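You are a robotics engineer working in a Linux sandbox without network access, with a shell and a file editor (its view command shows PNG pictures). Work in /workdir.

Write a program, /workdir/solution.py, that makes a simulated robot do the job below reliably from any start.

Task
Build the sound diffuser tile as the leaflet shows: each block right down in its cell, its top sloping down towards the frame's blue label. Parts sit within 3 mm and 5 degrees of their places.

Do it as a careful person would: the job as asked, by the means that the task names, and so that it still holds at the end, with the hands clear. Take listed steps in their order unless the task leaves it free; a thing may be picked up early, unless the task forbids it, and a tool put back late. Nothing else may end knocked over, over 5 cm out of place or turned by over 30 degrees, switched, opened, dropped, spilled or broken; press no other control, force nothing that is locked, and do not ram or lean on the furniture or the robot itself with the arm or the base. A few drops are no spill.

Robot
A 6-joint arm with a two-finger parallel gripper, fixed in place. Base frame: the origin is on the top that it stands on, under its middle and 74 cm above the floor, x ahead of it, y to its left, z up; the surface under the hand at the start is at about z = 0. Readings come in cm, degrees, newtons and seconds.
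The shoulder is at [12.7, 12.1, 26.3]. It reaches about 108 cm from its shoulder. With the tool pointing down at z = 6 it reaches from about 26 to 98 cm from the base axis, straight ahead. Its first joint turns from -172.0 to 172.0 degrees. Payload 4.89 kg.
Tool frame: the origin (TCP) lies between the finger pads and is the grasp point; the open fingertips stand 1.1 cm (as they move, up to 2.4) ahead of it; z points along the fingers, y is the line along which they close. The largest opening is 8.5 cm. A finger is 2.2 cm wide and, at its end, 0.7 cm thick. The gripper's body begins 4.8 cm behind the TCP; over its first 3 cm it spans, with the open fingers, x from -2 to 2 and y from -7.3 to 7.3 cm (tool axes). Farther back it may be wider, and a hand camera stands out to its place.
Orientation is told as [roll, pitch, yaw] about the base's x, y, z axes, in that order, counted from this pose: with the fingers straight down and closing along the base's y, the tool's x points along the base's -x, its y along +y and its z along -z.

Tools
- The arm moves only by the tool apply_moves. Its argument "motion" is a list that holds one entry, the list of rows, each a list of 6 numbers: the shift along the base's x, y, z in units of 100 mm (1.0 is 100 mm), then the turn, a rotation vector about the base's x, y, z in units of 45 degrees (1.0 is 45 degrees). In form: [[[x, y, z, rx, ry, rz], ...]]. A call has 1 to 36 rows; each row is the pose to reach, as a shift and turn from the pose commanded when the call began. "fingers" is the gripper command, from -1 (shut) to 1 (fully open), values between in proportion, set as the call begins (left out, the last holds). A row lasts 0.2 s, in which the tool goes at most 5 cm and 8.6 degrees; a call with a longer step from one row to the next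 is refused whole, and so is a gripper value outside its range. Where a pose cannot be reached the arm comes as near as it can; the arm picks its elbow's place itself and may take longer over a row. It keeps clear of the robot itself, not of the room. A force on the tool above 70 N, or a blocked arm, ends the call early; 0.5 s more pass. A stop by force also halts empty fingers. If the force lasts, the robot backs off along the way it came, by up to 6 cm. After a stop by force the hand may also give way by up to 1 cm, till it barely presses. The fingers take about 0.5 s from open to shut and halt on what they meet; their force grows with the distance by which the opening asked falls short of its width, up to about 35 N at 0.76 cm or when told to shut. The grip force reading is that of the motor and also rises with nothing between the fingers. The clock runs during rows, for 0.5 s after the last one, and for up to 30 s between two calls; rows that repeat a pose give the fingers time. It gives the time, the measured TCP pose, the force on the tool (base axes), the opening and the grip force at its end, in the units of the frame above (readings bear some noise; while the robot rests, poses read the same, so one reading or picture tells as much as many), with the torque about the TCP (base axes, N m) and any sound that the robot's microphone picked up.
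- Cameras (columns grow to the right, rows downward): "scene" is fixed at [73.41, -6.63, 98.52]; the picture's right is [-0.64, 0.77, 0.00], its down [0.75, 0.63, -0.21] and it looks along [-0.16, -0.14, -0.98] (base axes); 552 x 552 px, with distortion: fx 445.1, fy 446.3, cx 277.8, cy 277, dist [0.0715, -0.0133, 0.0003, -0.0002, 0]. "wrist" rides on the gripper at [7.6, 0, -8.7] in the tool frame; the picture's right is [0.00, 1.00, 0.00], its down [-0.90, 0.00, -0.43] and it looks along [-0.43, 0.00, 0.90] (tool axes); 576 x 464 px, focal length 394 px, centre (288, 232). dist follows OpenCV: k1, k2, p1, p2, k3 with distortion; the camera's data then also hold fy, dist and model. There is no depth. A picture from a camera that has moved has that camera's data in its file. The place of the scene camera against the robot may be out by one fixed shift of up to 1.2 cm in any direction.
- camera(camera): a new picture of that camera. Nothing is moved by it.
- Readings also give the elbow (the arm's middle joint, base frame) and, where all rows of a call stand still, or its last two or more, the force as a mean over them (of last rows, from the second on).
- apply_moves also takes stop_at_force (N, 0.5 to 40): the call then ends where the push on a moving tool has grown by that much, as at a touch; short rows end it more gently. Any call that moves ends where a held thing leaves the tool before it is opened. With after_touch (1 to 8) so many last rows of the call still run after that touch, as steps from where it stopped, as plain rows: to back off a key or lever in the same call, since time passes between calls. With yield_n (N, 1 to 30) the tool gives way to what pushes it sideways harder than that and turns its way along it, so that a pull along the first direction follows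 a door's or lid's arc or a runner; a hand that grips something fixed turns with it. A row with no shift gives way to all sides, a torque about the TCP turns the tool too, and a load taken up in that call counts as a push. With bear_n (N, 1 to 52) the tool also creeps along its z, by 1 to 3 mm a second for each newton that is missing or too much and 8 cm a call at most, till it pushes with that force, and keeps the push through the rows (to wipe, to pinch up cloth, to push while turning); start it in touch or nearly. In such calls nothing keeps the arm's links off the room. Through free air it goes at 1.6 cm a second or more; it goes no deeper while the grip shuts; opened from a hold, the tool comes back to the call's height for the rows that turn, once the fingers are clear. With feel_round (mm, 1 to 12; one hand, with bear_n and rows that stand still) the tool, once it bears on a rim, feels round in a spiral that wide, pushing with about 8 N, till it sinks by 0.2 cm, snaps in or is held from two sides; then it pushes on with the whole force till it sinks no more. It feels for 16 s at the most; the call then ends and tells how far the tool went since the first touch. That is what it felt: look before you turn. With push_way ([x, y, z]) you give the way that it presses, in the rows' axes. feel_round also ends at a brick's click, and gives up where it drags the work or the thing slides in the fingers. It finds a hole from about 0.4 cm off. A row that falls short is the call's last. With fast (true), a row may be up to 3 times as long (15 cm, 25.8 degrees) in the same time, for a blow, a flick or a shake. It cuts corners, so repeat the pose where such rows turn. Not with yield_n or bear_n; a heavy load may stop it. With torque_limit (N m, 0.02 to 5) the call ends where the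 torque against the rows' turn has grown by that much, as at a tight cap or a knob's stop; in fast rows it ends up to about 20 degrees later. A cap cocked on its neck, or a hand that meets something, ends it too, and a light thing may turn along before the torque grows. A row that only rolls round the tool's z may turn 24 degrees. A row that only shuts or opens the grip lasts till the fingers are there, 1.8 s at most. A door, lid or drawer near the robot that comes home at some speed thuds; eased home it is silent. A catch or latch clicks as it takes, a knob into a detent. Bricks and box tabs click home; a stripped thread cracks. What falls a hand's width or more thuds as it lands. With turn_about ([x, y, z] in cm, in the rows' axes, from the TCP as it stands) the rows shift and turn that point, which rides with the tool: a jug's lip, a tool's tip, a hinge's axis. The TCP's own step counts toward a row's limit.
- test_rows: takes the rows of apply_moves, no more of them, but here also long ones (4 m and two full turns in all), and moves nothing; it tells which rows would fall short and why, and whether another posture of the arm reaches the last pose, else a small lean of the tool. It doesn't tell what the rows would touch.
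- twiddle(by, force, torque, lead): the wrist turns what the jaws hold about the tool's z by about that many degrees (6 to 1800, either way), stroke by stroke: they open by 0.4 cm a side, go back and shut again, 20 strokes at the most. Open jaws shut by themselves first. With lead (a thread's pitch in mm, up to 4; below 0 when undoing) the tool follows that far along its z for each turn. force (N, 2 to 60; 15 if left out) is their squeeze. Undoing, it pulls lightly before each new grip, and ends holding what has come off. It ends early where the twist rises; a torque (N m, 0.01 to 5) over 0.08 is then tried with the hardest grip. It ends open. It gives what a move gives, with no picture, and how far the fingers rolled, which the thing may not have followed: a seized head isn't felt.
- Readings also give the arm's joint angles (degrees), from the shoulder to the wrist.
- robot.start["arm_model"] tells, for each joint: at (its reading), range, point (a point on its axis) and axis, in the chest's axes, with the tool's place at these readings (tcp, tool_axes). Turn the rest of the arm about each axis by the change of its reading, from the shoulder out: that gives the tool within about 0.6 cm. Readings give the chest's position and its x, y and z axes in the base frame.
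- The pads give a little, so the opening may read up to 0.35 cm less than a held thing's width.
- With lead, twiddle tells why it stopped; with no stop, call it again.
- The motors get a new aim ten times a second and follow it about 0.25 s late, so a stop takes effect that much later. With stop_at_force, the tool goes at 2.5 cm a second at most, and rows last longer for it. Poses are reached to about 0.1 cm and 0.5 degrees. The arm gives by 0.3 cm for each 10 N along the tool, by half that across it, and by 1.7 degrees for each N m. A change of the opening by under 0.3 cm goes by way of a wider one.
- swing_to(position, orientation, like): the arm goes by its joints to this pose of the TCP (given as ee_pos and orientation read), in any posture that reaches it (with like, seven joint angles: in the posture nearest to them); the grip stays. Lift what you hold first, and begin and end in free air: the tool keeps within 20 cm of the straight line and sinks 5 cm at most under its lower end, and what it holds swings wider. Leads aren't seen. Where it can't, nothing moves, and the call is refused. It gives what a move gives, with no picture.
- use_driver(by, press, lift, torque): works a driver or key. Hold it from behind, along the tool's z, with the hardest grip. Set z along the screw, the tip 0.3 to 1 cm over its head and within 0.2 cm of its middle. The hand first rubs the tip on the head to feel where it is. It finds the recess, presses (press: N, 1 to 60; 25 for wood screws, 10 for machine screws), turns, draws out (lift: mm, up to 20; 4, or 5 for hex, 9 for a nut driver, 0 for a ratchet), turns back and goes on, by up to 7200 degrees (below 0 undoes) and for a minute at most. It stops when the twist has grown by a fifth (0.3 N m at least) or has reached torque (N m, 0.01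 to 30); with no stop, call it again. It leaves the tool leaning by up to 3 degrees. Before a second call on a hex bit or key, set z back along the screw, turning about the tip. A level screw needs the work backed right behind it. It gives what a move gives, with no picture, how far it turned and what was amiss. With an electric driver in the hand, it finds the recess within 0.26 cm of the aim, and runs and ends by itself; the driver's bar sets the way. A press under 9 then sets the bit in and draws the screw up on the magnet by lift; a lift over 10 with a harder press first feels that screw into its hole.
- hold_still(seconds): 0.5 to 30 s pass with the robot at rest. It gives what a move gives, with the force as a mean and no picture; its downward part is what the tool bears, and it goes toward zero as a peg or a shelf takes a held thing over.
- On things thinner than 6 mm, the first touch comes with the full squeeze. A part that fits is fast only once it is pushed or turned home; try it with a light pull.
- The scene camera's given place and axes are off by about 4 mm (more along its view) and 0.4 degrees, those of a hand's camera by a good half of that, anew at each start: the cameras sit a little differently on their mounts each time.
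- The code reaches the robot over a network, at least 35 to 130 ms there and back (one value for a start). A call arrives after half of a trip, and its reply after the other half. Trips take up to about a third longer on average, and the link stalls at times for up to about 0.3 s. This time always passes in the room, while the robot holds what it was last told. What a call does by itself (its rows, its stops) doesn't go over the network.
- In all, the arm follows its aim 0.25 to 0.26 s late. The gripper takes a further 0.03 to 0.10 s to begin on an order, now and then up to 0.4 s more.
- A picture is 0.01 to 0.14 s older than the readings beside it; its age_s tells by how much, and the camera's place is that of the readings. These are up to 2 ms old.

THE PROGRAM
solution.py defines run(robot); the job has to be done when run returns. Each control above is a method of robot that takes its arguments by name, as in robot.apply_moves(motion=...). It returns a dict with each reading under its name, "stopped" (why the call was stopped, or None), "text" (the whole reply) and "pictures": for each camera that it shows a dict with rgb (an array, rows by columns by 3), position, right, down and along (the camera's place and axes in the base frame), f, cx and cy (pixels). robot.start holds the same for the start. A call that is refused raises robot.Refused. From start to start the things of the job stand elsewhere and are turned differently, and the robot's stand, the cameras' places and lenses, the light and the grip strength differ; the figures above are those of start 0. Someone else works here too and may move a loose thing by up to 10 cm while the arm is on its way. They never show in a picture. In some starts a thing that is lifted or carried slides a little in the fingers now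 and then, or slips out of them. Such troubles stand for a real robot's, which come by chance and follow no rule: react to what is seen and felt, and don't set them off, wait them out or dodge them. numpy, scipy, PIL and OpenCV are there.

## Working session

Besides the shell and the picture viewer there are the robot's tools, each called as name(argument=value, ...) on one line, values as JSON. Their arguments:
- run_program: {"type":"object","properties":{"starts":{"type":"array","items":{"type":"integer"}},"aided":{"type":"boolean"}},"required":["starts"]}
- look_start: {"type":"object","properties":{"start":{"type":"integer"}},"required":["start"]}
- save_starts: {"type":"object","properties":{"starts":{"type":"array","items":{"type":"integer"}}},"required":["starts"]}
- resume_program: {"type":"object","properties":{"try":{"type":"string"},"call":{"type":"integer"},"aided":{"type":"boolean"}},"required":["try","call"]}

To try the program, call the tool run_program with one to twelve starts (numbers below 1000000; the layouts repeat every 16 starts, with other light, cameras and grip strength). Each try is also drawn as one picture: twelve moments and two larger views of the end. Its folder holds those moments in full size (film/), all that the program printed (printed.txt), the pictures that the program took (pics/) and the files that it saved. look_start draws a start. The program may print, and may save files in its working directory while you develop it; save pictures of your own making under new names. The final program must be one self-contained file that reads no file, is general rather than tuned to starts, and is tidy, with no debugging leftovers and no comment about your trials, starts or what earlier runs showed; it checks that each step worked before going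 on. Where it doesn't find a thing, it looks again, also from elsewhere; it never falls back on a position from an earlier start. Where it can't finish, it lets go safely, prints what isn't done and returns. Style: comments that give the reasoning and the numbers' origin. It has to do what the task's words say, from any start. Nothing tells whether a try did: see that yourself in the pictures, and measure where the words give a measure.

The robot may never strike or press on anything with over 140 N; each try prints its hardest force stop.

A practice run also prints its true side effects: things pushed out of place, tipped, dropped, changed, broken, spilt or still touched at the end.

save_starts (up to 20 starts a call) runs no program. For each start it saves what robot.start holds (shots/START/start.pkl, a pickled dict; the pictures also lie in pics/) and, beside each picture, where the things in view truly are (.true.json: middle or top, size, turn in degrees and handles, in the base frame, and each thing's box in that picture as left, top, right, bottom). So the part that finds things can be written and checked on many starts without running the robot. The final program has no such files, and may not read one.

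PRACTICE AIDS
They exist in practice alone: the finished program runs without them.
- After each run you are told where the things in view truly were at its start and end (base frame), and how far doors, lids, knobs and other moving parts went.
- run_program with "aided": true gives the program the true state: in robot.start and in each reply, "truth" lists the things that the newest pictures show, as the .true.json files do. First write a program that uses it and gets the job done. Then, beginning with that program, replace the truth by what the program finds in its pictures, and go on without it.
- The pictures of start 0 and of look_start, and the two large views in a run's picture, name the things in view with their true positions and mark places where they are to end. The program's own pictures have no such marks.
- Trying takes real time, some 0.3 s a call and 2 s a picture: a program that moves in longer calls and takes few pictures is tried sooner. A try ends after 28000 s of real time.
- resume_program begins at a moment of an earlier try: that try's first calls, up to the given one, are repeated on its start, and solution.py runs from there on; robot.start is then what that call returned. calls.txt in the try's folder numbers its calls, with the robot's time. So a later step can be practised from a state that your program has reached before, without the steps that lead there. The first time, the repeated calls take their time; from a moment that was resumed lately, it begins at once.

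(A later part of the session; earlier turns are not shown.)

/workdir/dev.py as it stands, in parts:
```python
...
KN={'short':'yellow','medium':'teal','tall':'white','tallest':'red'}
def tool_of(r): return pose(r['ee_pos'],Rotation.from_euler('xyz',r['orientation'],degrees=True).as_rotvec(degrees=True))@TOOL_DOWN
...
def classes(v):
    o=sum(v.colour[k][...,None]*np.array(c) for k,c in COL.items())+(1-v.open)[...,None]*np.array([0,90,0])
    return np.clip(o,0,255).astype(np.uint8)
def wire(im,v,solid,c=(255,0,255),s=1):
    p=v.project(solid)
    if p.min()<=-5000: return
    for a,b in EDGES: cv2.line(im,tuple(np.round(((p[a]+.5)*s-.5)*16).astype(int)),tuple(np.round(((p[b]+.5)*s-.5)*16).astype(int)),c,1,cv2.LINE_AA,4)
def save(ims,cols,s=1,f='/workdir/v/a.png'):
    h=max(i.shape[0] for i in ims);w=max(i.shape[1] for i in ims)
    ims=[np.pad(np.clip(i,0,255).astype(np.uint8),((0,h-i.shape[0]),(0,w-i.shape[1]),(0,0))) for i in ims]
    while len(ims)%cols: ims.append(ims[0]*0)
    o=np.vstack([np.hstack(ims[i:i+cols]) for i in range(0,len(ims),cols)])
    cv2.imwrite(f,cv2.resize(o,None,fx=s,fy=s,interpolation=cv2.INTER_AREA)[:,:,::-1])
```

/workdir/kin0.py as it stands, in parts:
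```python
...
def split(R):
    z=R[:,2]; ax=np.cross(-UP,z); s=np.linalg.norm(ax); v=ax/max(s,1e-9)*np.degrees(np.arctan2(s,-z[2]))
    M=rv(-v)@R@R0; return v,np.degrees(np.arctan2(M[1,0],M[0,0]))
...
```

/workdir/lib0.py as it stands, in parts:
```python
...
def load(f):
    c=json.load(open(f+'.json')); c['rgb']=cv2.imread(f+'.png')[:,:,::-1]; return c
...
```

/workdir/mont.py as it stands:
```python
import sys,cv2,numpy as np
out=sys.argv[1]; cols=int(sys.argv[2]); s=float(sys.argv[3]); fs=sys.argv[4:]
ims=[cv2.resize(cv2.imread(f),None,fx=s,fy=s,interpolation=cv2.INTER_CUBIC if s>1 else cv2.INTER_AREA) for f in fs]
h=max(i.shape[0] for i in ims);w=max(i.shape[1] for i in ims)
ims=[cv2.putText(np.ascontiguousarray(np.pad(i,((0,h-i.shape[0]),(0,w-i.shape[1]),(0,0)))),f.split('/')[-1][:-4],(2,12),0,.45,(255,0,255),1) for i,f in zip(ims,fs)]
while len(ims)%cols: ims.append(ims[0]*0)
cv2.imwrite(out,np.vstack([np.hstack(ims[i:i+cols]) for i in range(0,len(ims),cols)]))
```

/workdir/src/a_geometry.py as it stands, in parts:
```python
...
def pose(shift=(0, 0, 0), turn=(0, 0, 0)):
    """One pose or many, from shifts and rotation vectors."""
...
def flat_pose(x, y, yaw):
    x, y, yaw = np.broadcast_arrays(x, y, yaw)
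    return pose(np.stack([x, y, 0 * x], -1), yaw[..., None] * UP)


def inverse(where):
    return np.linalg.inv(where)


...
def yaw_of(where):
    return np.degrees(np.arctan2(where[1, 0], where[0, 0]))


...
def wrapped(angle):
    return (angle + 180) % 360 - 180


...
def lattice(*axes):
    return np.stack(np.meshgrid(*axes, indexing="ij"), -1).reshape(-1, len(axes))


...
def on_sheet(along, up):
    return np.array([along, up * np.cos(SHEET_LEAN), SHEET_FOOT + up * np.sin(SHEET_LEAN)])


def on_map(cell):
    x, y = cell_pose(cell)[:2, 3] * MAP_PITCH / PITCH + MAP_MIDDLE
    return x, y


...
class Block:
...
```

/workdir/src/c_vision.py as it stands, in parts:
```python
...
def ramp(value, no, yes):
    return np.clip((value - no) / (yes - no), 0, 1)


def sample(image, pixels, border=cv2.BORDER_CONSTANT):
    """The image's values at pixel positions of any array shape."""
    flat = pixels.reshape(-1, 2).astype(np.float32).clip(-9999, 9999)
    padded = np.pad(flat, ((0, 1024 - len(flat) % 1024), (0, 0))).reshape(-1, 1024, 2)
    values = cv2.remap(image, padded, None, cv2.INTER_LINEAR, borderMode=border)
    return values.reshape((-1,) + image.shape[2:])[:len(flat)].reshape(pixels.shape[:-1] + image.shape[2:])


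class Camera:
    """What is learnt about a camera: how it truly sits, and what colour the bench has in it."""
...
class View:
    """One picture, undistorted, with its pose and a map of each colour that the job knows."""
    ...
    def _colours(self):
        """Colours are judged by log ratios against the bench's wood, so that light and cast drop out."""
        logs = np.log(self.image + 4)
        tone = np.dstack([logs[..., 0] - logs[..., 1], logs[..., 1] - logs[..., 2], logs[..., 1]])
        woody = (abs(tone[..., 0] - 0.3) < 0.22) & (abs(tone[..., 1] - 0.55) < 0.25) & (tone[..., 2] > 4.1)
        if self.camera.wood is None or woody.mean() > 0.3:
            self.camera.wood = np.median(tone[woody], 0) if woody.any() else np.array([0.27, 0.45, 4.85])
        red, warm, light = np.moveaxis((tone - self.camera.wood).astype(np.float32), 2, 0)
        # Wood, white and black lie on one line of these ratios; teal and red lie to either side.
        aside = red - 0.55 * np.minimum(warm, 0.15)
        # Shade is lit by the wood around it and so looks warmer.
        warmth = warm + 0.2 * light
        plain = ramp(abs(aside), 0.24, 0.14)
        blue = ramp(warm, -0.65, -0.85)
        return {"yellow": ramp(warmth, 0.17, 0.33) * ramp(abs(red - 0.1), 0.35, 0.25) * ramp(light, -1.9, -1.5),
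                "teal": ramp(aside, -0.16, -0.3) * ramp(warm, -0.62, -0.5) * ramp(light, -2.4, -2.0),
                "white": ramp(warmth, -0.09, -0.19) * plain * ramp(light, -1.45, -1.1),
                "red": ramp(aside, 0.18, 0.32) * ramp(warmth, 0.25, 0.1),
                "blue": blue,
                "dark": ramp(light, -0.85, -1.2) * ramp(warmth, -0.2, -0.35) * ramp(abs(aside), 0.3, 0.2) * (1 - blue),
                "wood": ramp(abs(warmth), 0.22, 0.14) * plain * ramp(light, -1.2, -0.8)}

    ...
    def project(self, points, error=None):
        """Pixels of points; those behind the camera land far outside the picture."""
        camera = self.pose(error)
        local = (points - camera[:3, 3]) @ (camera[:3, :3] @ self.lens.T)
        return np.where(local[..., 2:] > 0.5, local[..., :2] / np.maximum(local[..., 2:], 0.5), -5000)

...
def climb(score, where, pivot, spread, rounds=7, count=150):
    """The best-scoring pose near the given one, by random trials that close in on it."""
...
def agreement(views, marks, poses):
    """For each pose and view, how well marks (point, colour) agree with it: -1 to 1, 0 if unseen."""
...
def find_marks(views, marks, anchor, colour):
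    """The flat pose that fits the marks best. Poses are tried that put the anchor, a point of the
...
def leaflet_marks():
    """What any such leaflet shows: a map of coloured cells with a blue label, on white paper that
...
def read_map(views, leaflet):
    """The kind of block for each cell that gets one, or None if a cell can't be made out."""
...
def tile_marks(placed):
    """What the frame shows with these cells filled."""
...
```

```bash
cd /workdir; python3 - <<'E'
import json,glob
for s in range(16):
    d=json.load(open(glob.glob(f'shots/{s}/pics/*scene*.true.json')[0]))
    if s==0: print(json.dumps(d)[:1800])
E
ls shots/0/pics; python3 mont.py v/a.png 4 0.7 $(for s in 0 1 2 3 4 5 6 7; do ls shots/$s/pics/*scene.png; done)
```

```text
{"time_s": 0.0, "things": [{"name": "diffuser frame", "centre": [61.9, -28.7, 1.3], "size": [21.6, 16.7, 2.6], "yaw": 178.0, "tilt": 0, "foot_top_z": [0.0, 2.6], "box": [176, 210, 298, 332]}, {"name": "short diffuser block", "centre": [81.6, -28.3, 2.3], "size": [4.5, 4.5, 4.6], "yaw": -55.0, "tilt": 0, "foot_top_z": [0.0, 4.6], "box": [163, 328, 192, 351]}, {"name": "medium diffuser block", "centre": [46.2, -17.1, 3.5], "size": [4.5, 4.5, 7.0], "yaw": 7.0, "tilt": 0, "foot_top_z": [0.0, 7.1], "box": [309, 237, 327, 262]}, {"name": "medium diffuser block", "centre": [77.6, -12.1, 3.5], "size": [4.5, 4.5, 7.0], "yaw": 60.0, "tilt": 0, "foot_top_z": [0.0, 7.1], "box": [233, 360, 262, 389]}, {"name": "medium diffuser block", "centre": [45.9, -42.9, 3.5], "size": [4.5, 4.5, 7.0], "yaw": 83.0, "tilt": 0, "foot_top_z": [0.0, 7.1], "box": [222, 156, 251, 195]}, {"name": "tall diffuser block", "centre": [80.0, -42.1, 4.8], "size": [4.5, 4.5, 9.6], "yaw": -92.0, "tilt": 0, "foot_top_z": [0.0, 9.6], "box": [109, 273, 153, 308]}, {"name":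 "tall diffuser block", "centre": [24.5, -27.3, 4.8], "size": [4.5, 4.5, 9.6], "yaw": 172.0, "tilt": 0, "foot_top_z": [0.0, 9.6], "box": [333, 124, 361, 165]}, {"name": "tall diffuser block", "centre": [90.3, -33.4, 4.8], "size": [4.5, 4.5, 9.6], "yaw": -40.0, "tilt": 0, "foot_top_z": [0.0, 9.6], "box": [109, 341, 147, 368]}, {"name": "tallest diffuser block", "centre": [34.1, -31.4, 6.0], "size": [4.5, 4.5, 12.0], "yaw": 173.0, "tilt": 0, "foot_top_z": [0.0, 12.1], "box": [294, 138, 325, 188]}, {"name": "tallest diffuser block", "centre": [92.3, -23.9, 6.0], "size": [4.5, 4.5, 12.0], "yaw": 81.0, "tilt": 0, "foot_top_z": [0.0, 12.1], "box": [130, 377, 175, 412]}]}
000_scene.json
000_scene.png
000_scene.true.json
000_wrist.json
000_wrist.png
000_wrist.true.json
```

View /workdir/v/a.png

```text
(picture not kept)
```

```bash
cd /workdir; cat >> dev.py <<'E'
def things(s):
    T={}
    for c in ('scene','wrist'):
        for t in json.load(open(f'/workdir/shots/{s}/pics/000_{c}.true.json'))['things']: T[(t['name'],tuple(t['centre']))]=t
    return list(T.values())
def true_frame(T):
    f=[t for t in T if t['name']=='diffuser frame']
    return flat_pose(f[0]['centre'][0],f[0]['centre'][1],f[0]['yaw']) if f else None
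def true_blocks(T): return [Block(KN[t['name'].split()[0]],flat_pose(t['centre'][0],t['centre'][1],t['yaw'])) for t in T if t['name'].endswith('diffuser block')]
def tones(v):
    logs=np.log(v.image+4); tone=np.dstack([logs[...,0]-logs[...,1],logs[...,1]-logs[...,2],logs[...,1]])
    return (tone-v.camera.wood).astype(np.float32)
def start_view(s,c='scene'):
    d=pickle.load(open(f'/workdir/shots/{s}/start.pkl','rb')); return View(d['pictures'][c],Camera(),tool_of(d),8.5,c=='wrist')
def log_views(s):
    L=pickle.load(open(f'/workdir/runs/004_start{s}/log.pkl','rb')); cams={'scene':Camera(),'wrist':Camera()}; V=[]; T={}
    for r in L[1:]:
        n=list(r['pictures'])[0]; v=View(r['pictures'][n],cams[n],tool_of(r['arm']),8.5,n=='wrist'); v.tag=r['tag']; V.append(v)
        for t in r['truth']: T[(t['name'],tuple(t['centre']))]=t
    return V,list(T.values())
E
cat > t7.py <<'E'
exec(open('dev.py').read())
for s in range(16):
    v=start_view(s); T=things(s); F=true_frame(T)
    if F is None: print(s,'no frame'); continue
    p=v.project(put(F,[(0,-7.9,2.6)]))[0].astype(int)
    t=tones(v)[max(p[1]-25,0):p[1]+25,max(p[0]-25,0):p[0]+25].reshape(-1,3)
    k=np.argsort(t[:,1])[:60]
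    print(s,v.camera.wood,np.median(t[k],0),t[k[-1]], [ (x['name'],x['centre'],x['yaw'],x['size']) for x in T if 'leaf' in x['name']])
for s in (0,3,4,6,9,13):
    V,T=log_views(s); F=true_frame(T)
    for v in V:
        if v.tag=='frame':
            p=v.project(put(F,[(a,-7.9,2.6) for a in np.linspace(-5,5,20)])); t=sample(tones(v),p)[sample(v.open,p)>.9]
            if len(t): print(s,np.percentile(t,[20,50,80],axis=0).T.ravel())
E
python3 t7.py
```

```text
0 [0.23 0.42 4.95] [-0.51 -1.   -0.78] [-0.48 -0.98 -0.78] []
1 [0.27 0.5  4.95] [-0.51 -1.03 -0.63] [-0.51 -1.02 -0.62] []
2 [0.25 0.46 4.83] [-0.58 -1.07 -0.67] [-0.58 -1.06 -0.66] []
3 [0.29 0.51 4.83] [-0.57 -1.07 -0.66] [-0.55 -1.06 -0.65] [('leaflet', [-2.2, -71.5, 20.3], 135.0, [42.0, 19.3, 26.5])]
4 [0.27 0.49 4.79] [-0.51 -1.04 -0.87] [-0.45 -1.01 -0.89] []
5 [0.25 0.47 4.93] [-0.28 -0.72 -1.09] [-0.19 -0.44 -0.63] [('leaflet', [58.0, -57.4, 20.3], 180.0, [42.0, 19.3, 26.5])]
6 [0.25 0.44 4.85] [-0.49 -1.   -0.74] [-0.48 -0.97 -0.72] []
7 [0.2  0.41 4.79] [-0.43 -0.98 -0.59] [-0.4  -0.94 -0.53] []
8 [0.27 0.43 4.73] [-0.6  -1.08 -0.77] [-0.56 -1.07 -0.76] [('leaflet', [47.5, -57.5, 20.3], -178.0, [42.0, 19.3, 26.5])]
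9 [0.27 0.45 4.8 ] [-0.7  -1.15 -0.79] [-0.71 -1.14 -0.82] []
10 [0.21 0.44 5.09] [-0.5  -1.   -0.63] [-0.51 -0.99 -0.68] [('leaflet', [59.0, -57.3, 20.3], 178.0, [42.0, 19.3, 26.5])]
11 [0.29 0.45 4.91] [-0.5  -1.   -0.82] [-0.45 -0.99 -0.83] []
12 [0.23 0.47 4.7 ] [-0.55 -1.05 -0.69] [-0.49 -1.04 -0.68] [('leaflet', [53.0, -57.4, 20.3], 180.0, [42.0, 19.3, 26.5])]
13 [0.28 0.49 4.79] [-0.72 -1.17 -0.93] [-0.69 -1.16 -0.92] []
14 [0.27 0.43 4.98] [-0.47 -0.99 -0.76] [-0.45 -0.98 -0.81] []
15 [0.25 0.47 4.95] [-0.54 -1.02 -0.6 ] [-0.54 -1.01 -0.6 ] [('leaflet', [63.5, -57.6, 20.3], -179.0, [42.0, 19.3, 26.5])]
0 [-0.56 -0.55 -0.55 -1.06 -1.06 -1.05 -0.5  -0.5  -0.49]
0 [-0.54 -0.53 -0.52 -1.03 -1.02 -1.02 -0.65 -0.65 -0.64]
0 [-0.54 -0.53 -0.52 -1.05 -1.03 -1.03 -0.5  -0.48 -0.47]
0 [-0.58 -0.55 -0.52 -1.08 -1.06 -1.04 -0.56 -0.53 -0.5 ]
0 [-0.56 -0.53 -0.52 -1.05 -1.04 -1.03 -0.44 -0.42 -0.41]
3 [-0.26 -0.25 -0.24 -0.78 -0.76 -0.75 -0.31 -0.29 -0.25]
3 [-0.41 -0.4  -0.39 -0.96 -0.95 -0.94 -0.46 -0.44 -0.43]
3 [-0.56 -0.55 -0.53 -1.05 -1.05 -1.03 -0.41 -0.39 -0.39]
3 [-0.58 -0.58 -0.56 -1.07 -1.07 -1.06 -0.47 -0.46 -0.46]
3 [-0.44 -0.43 -0.41 -0.98 -0.97 -0.95 -0.44 -0.42 -0.38]
4 [-0.61 -0.59 -0.56 -1.09 -1.08 -1.07 -0.73 -0.65 -0.6 ]
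4 [-0.56 -0.54 -0.47 -1.09 -1.07 -1.05 -0.67 -0.61 -0.59]
4 [-0.63 -0.59 -0.55 -1.13 -1.12 -1.09 -0.92 -0.82 -0.79]
4 [-0.59 -0.56 -0.53 -1.12 -1.1  -1.08 -0.78 -0.72 -0.67]
4 [-0.54 -0.54 -0.53 -1.07 -1.07 -1.05 -0.69 -0.65 -0.6 ]
6 [-0.66 -0.63 -0.6  -1.12 -1.1  -1.08 -0.91 -0.81 -0.72]
6 [-0.59 -0.59 -0.58 -1.09 -1.08 -1.08 -0.63 -0.62 -0.6 ]
6 [-0.57 -0.55 -0.53 -1.1  -1.09 -1.08 -1.03 -1.   -0.94]
6 [-0.59 -0.58 -0.57 -1.11 -1.1  -1.09 -0.77 -0.73 -0.69]
6 [-0.59 -0.58 -0.56 -1.07 -1.06 -1.05 -0.78 -0.66 -0.63]
9 [-0.6  -0.57 -0.55 -1.05 -1.04 -1.02 -0.77 -0.66 -0.59]
9 [-0.41 -0.4  -0.39 -0.95 -0.94 -0.93 -0.59 -0.57 -0.56]
9 [-0.31 -0.3  -0.29 -0.88 -0.88 -0.85 -0.84 -0.72 -0.68]
9 [-0.34 -0.32 -0.32 -0.93 -0.91 -0.89 -0.76 -0.65 -0.62]
9 [-0.57 -0.55 -0.55 -1.04 -1.04 -1.03 -0.75 -0.65 -0.62]
13 [-0.6  -0.56 -0.53 -1.08 -1.07 -1.04 -0.62 -0.6  -0.55]
13 [-0.52 -0.51 -0.5  -1.02 -1.01 -1.01 -0.52 -0.51 -0.5 ]
13 [-0.57 -0.56 -0.55 -1.06 -1.05 -1.04 -0.5  -0.5  -0.49]
13 [-0.57 -0.56 -0.55 -1.07 -1.06 -1.06 -0.5  -0.5  -0.49]
13 [-0.54 -0.52 -0.51 -1.04 -1.03 -1.02 -0.5  -0.49 -0.48]
```

```bash
cd /workdir; python3 - <<'E'
import re
p='src/c_vision.py'; s=open(p).read()
s=s.replace('blue = ramp(warm, -0.65, -0.85)','blue = ramp(warm, -0.62, -0.78)')
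s=s.replace('* plain * ramp(light, -1.45, -1.1),','* plain * ramp(light, -1.45, -1.1) * (1 - blue),')
open(p,'w').write(s)
E
cat > t8.py <<'E'
exec(open('dev.py').read())
ims=[]
for s in range(16):
    v=start_view(s); T=things(s); F=true_frame(T)
    t0=time.time()
    L,ql=find_marks([v],leaflet_marks(),on_sheet(MAP_MIDDLE[0],1.4),'blue')
    G,qf=find_marks([v],tile_marks({}),np.array([0,-FRAME_Y+.45,RIM]),'blue')
    m=read_map([v],L)
    print(s,'leaf',L[:2,3],round(yaw_of(L),1),round(ql,2),'frame',round(qf,2),None if F is None else ((G[:2,3]-F[:2,3]),round(wrapped(yaw_of(G)-yaw_of(F)),1)),m and ''.join(m.get(c,'-')[0] for c in CELLS),round(time.time()-t0,1))
    im=classes(v)
    for p,c in leaflet_marks(): cv2.circle(im,tuple(v.project(put(L,[p]))[0].round().astype(int)),1,(255,0,255),-1)
    wire(im,v,put(G,FRAME_SHAPE),(0,255,0)); ims.append(im)
save(ims,4,.75)
E
python3 t8.py
```

```text
0 leaf [ 79.49 -53.04] 161.6 0.38 frame 1.0 (array([0.  , 0.88]), np.float64(-0.4)) None 0.1
1 leaf [ 75.12 -54.77] 156.6 0.45 frame 1.0 (array([0.11, 1.23]), np.float64(0.7)) None 0.1
2 leaf [ 58.87 -47.01] -178.5 0.85 frame 1.0 (array([0.78, 0.56]), np.float64(-0.6)) None 0.1
3 leaf [  9.88 -82.17] 111.3 0.45 frame 1.0 (array([-0.66, -0.29]), np.float64(-0.1)) None 0.1
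4 leaf [ 46.91 -42.67] -86.0 0.55 frame 0.31 (array([-1.16,  2.28]), np.float64(-1.7)) None 0.1
5 leaf [ 61.54 -65.  ] -10.3 0.42 frame 0.68 (array([-0.26,  0.02]), np.float64(2.4)) None 0.1
6 leaf [ 85.81 -52.23] 161.3 0.35 frame 1.0 (array([0.37, 0.93]), np.float64(-0.4)) None 0.1
7 leaf [ 84.94 -54.53] 156.6 0.37 frame 1.0 (array([0.83, 0.08]), np.float64(0.6)) None 0.1
8 leaf [ 50.3  -66.64] 0.0 0.41 frame 0.59 (array([-0.02, -0.75]), np.float64(-3.1)) None 0.1
9 leaf [ 69.45 -50.86] 79.5 0.47 frame 1.0 (array([-0.2, -1.5]), np.float64(-0.5)) None 0.1
10 leaf [ 61.98 -69.99] -0.0 0.4 frame 1.0 (array([-0.56, -0.72]), np.float64(0.2)) wwwwwwwwwwww 0.1
11 leaf [ 63.16 -41.02] 80.7 0.51 frame 1.0 (array([ 1.01, -0.02]), np.float64(0.2)) None 0.1
12 leaf [ 58.17 -65.7 ] -3.9 0.42 frame 1.0 (array([0.27, 0.14]), np.float64(0.2)) None 0.1
13 leaf [ 57.65 -48.62] -178.7 0.73 frame 0.99 (array([-0.21,  0.1 ]), np.float64(-1.0)) None 0.2
14 leaf [49.31 79.41] -111.1 0.32 frame 1.0 (array([0.  , 0.45]), np.float64(-0.2)) None 0.1
15 leaf [ 69.2  -68.22] 5.2 0.41 frame 1.0 (array([ 0.57, -0.24]), np.float64(0.4)) wwwwwwwwwwww 0.1
```

View /workdir/v/a.png

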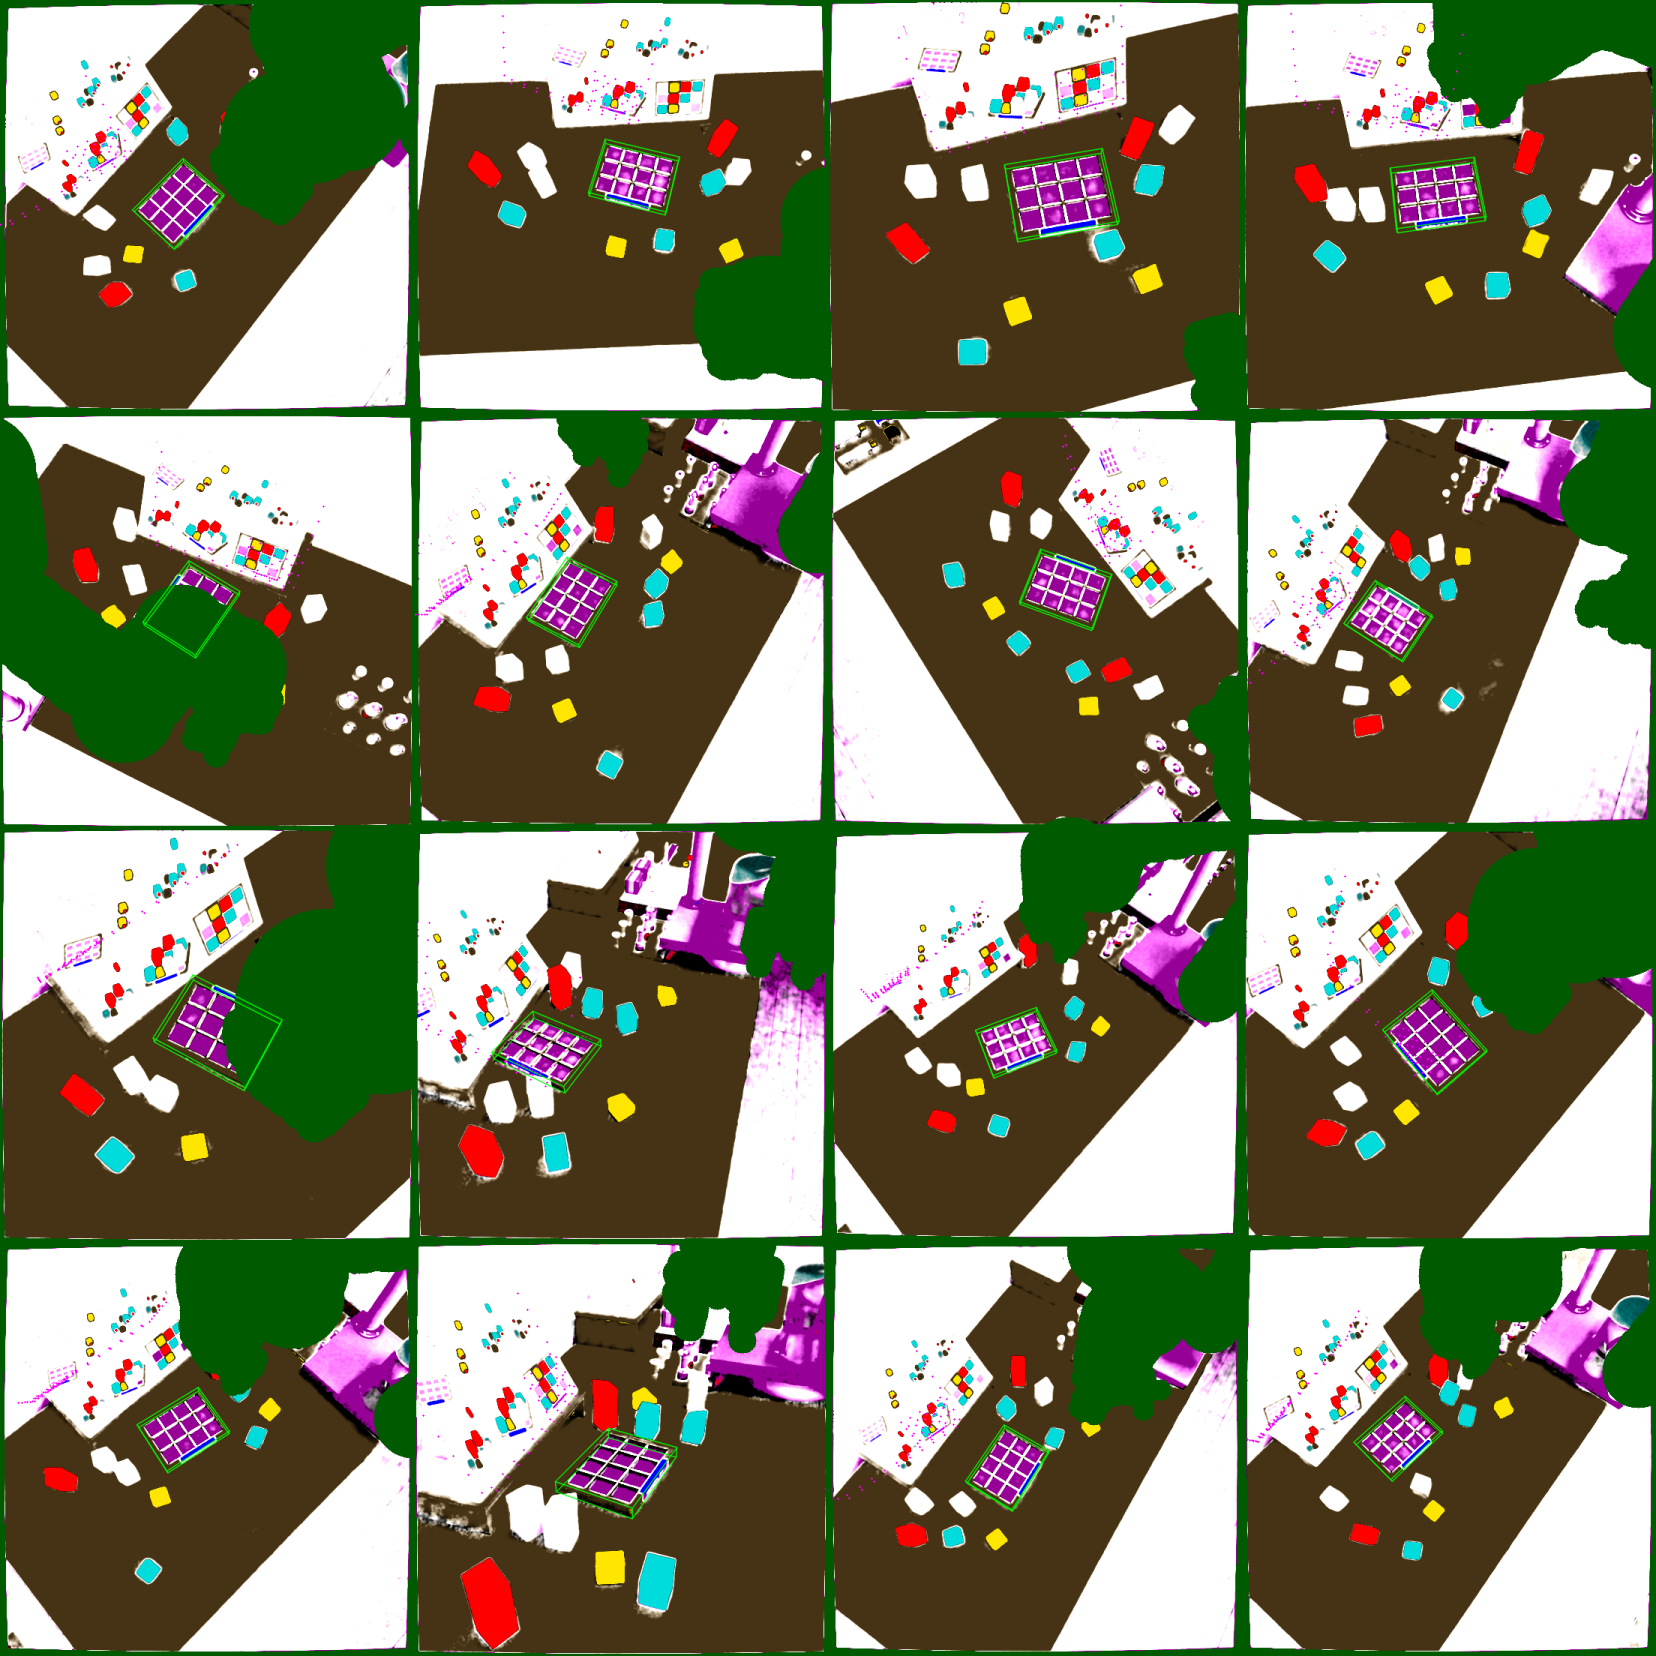

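```bash
cd /workdir; cat > t9.py <<'E'
exec(open('dev.py').read())
ims=[]
for s in (3,5,8,10,12,15):
    v=start_view(s); T=things(s); l=[t for t in T if t['name']=='leaflet'][0]
    L=flat_pose(l['centre'][0],l['centre'][1],l['yaw'])@pose((0,-9.4,0))
    U,W=np.meshgrid(np.arange(-24,24,.08),np.arange(32,-6,-.08))
    P=put(L,np.stack([U,W*.5,7.2+W*.866],-1).reshape(-1,3)).reshape(U.shape+(3,))
    px=v.project(P); ims.append(sample(v.image,px))
    if s in (5,10):
        t=sample(tones(v),px); ims.append(np.clip(128+t*np.array([200,150,100]),0,255))
save(ims,3,.9)
E
python3 t9.py
```

```text
(no output)
```

View /workdir/v/a.png

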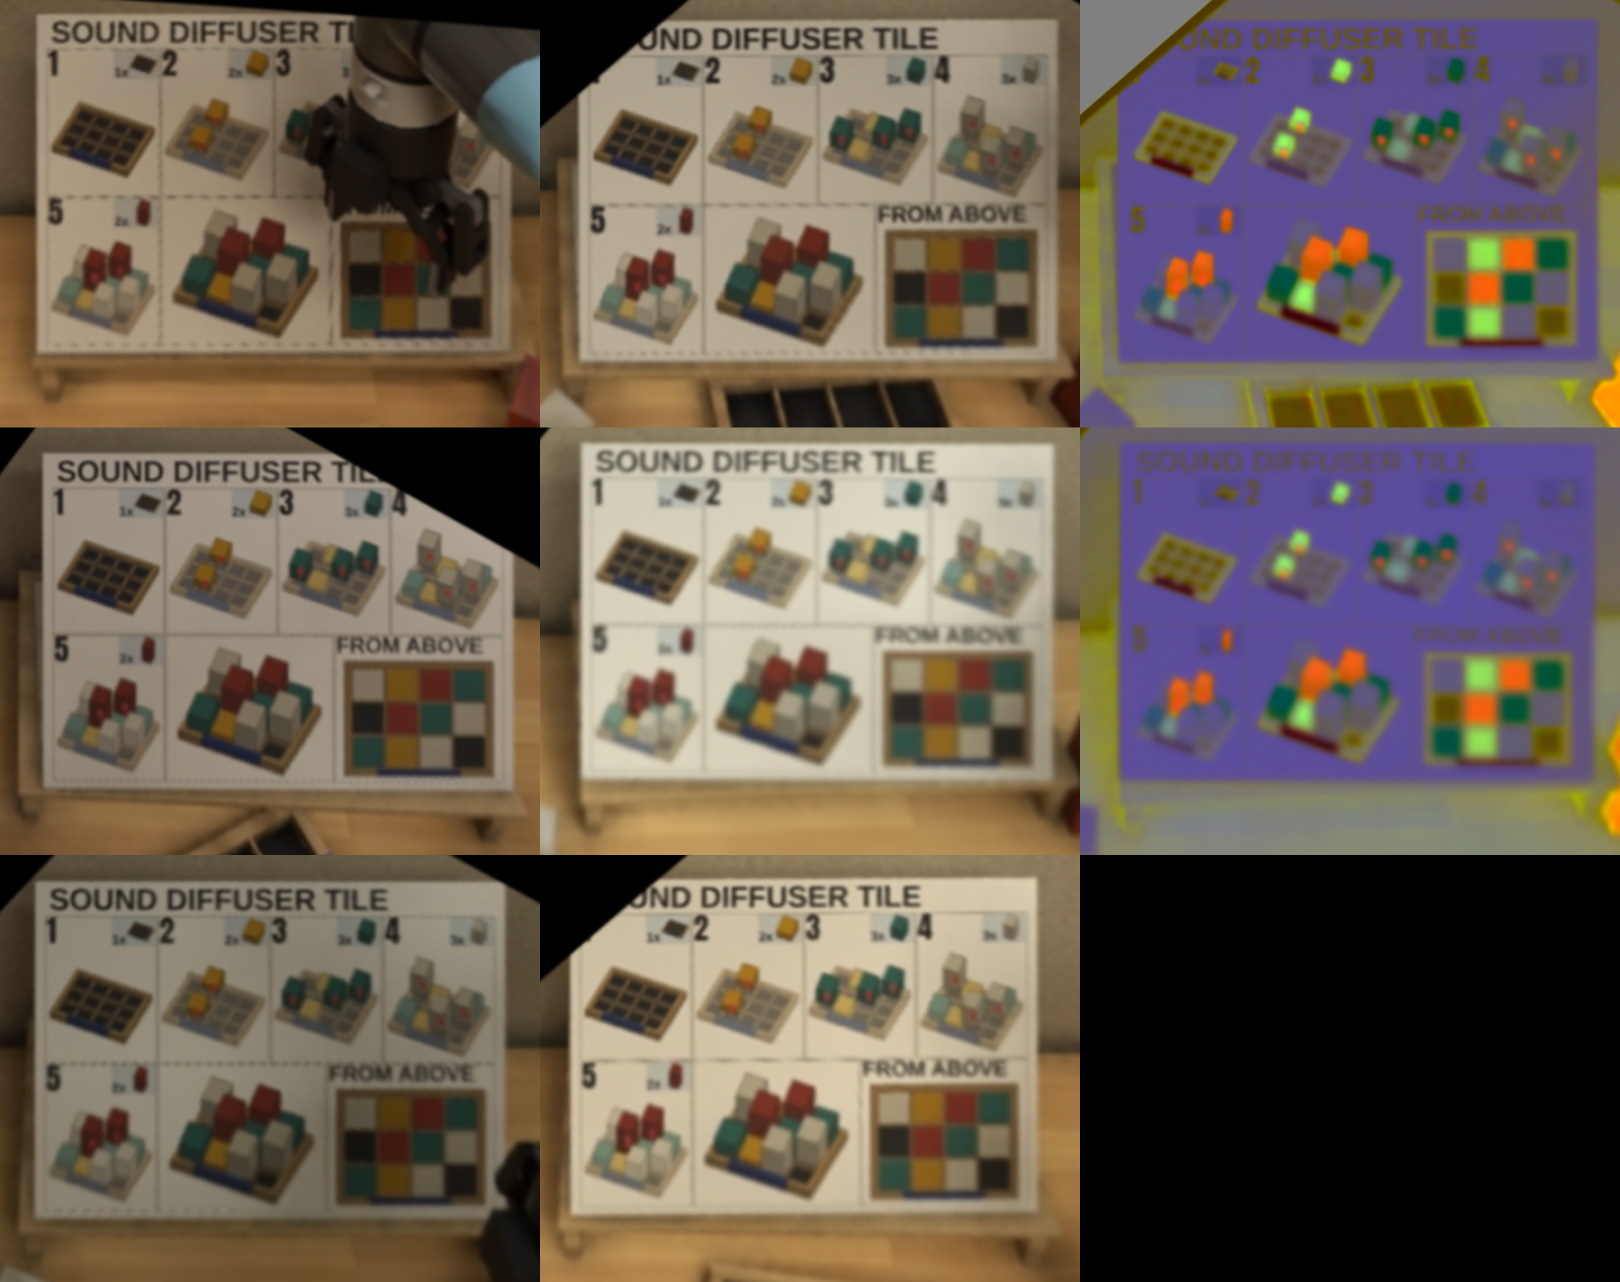

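```bash
cd /workdir; cat > t9.py <<'E'
exec(open('dev.py').read())
for s in (3,5,8,10,12,15):
    v=start_view(s); T=things(s); l=[t for t in T if t['name']=='leaflet'][0]
    L=flat_pose(l['centre'][0],l['centre'][1],l['yaw'])@pose((0,-9.4,0))
    tt=tones(v)
    if s==3: continue
    L2,q=climb(lambda P:agreement([v],[(on_sheet(*np.add(on_map(c),o)),k) for c,k in {(0,1):'yellow',(0,2):'red',(0,3):'teal',(1,1):'red',(1,2):'teal',(2,0):'teal',(2,1):'yellow'}.items() for o in lattice((-1.3,0,1.3),(-1.3,0,1.3))],P).sum(1),L,L@pose(on_sheet(*MAP_MIDDLE)),ON_BENCH*(1,1,0,0,0,.1))
    f=lambda u,w: sample(tt,v.project(put(L2,[on_sheet(u,w)])))[0]
    print(s,(inverse(L)@L2)[:2,3],'paper',f(20.3,6),f(4.5,11),f(-19,12),f(10,28.5),'wall',f(0,33),f(24,25),'riser',f(0,-.8),'border',f(12.6-6.4,6.3),'label',f(12.6,1.4))
    print('   white',f(*on_map((0,0))),f(*on_map((2,2))),'dark',f(*on_map((1,0))),f(*on_map((2,3))),'y',f(*on_map((0,1))),'r',f(*on_map((0,2))),'t',f(*on_map((0,3))))
E
python3 t9.py
```

```text
5 [-0.26 -0.62] paper [-0.14 -0.29  0.  ] [-0.18 -0.34  0.19] [-0.16 -0.31 -0.45] [-0.14 -0.27 -0.93] wall [-0.13 -0.22 -0.25] [-0.1  -0.19 -0.45] riser [ 0.    0.   -0.34] border [-0.17 -0.33  0.18] label [-0.18 -0.35  0.12]
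   white [-0.15 -0.25 -0.12] [-0.15 -0.26 -0.13] dark [-0.18 -0.31 -1.35] [-0.13 -0.3  -1.37] y [ 0.08  0.58 -0.48] r [ 0.56 -0.19 -1.18] t [-0.65 -0.31 -0.79]
8 [-0.61 -0.9 ] paper [-0.18 -0.32  0.29] [-0.19 -0.32  0.29] [-0.18 -0.31  0.22] [-0.26 -0.42 -3.23] wall [-0.13 -0.21 -0.14] [0. 0. 0.] riser [ 0.02  0.1  -0.52] border [-0.19 -0.32  0.25] label [-0.19 -0.32  0.24]
   white [-0.16 -0.24  0.01] [-0.16 -0.25  0.01] dark [-0.14 -0.34 -1.23] [-0.17 -0.3  -1.23] y [ 0.08  0.64 -0.34] r [ 0.57 -0.16 -1.04] t [-0.71 -0.31 -0.58]
10 [-0.34 -0.01] paper [-0.14 -0.28 -0.1 ] [-0.17 -0.34  0.26] [-0.17 -0.34  0.1 ] [-0.18 -0.32 -0.36] wall [-0.12 -0.21 -0.18] [-0.11 -0.19 -0.27] riser [ 0.02  0.05 -0.24] border [-0.17 -0.33  0.18] label [-0.18 -0.34  0.15]
   white [-0.15 -0.26 -0.03] [-0.15 -0.25 -0.11] dark [-0.14 -0.29 -1.25] [-0.12 -0.27 -1.42] y [ 0.07  0.49 -0.38] r [ 0.49 -0.17 -1.06] t [-0.57 -0.27 -0.76]
12 [0.91 0.59] paper [-0.05 -0.11 -0.02] [-0.17 -0.32  0.06] [-0.18 -0.33  0.26] [-0.18 -0.35  0.3 ] wall [-0.12 -0.22 -0.18] [-0.09 -0.2  -0.25] riser [-0.14 -0.26 -0.09] border [-0.07 -0.21 -1.59] label [-0.15 -0.29 -0.26]
   white [-0.13 -0.24 -0.23] [-0.15 -0.25 -0.15] dark [-0.12 -0.25 -1.57] [-0.15 -0.26 -1.44] y [ 0.11  0.65 -0.57] r [ 0.57 -0.13 -1.22] t [-0.62 -0.27 -0.74]
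15 [0.44 1.01] paper [-0.05 -0.09  0.  ] [-0.18 -0.32  0.34] [-0.18 -0.32  0.33] [-0.18 -0.33  0.38] wall [-0.12 -0.18 -0.11] [-0.1  -0.18 -0.16] riser [-0.14 -0.27  0.15] border [-0.09 -0.2  -1.12] label [-0.15 -0.28 -0.16]
   white [-0.15 -0.24  0.1 ] [-0.13 -0.23 -0.09] dark [-0.13 -0.29 -1.18] [-0.11 -0.22 -1.46] y [ 0.08  0.62 -0.3 ] r [ 0.53 -0.12 -1.02] t [-0.61 -0.24 -0.67]
```

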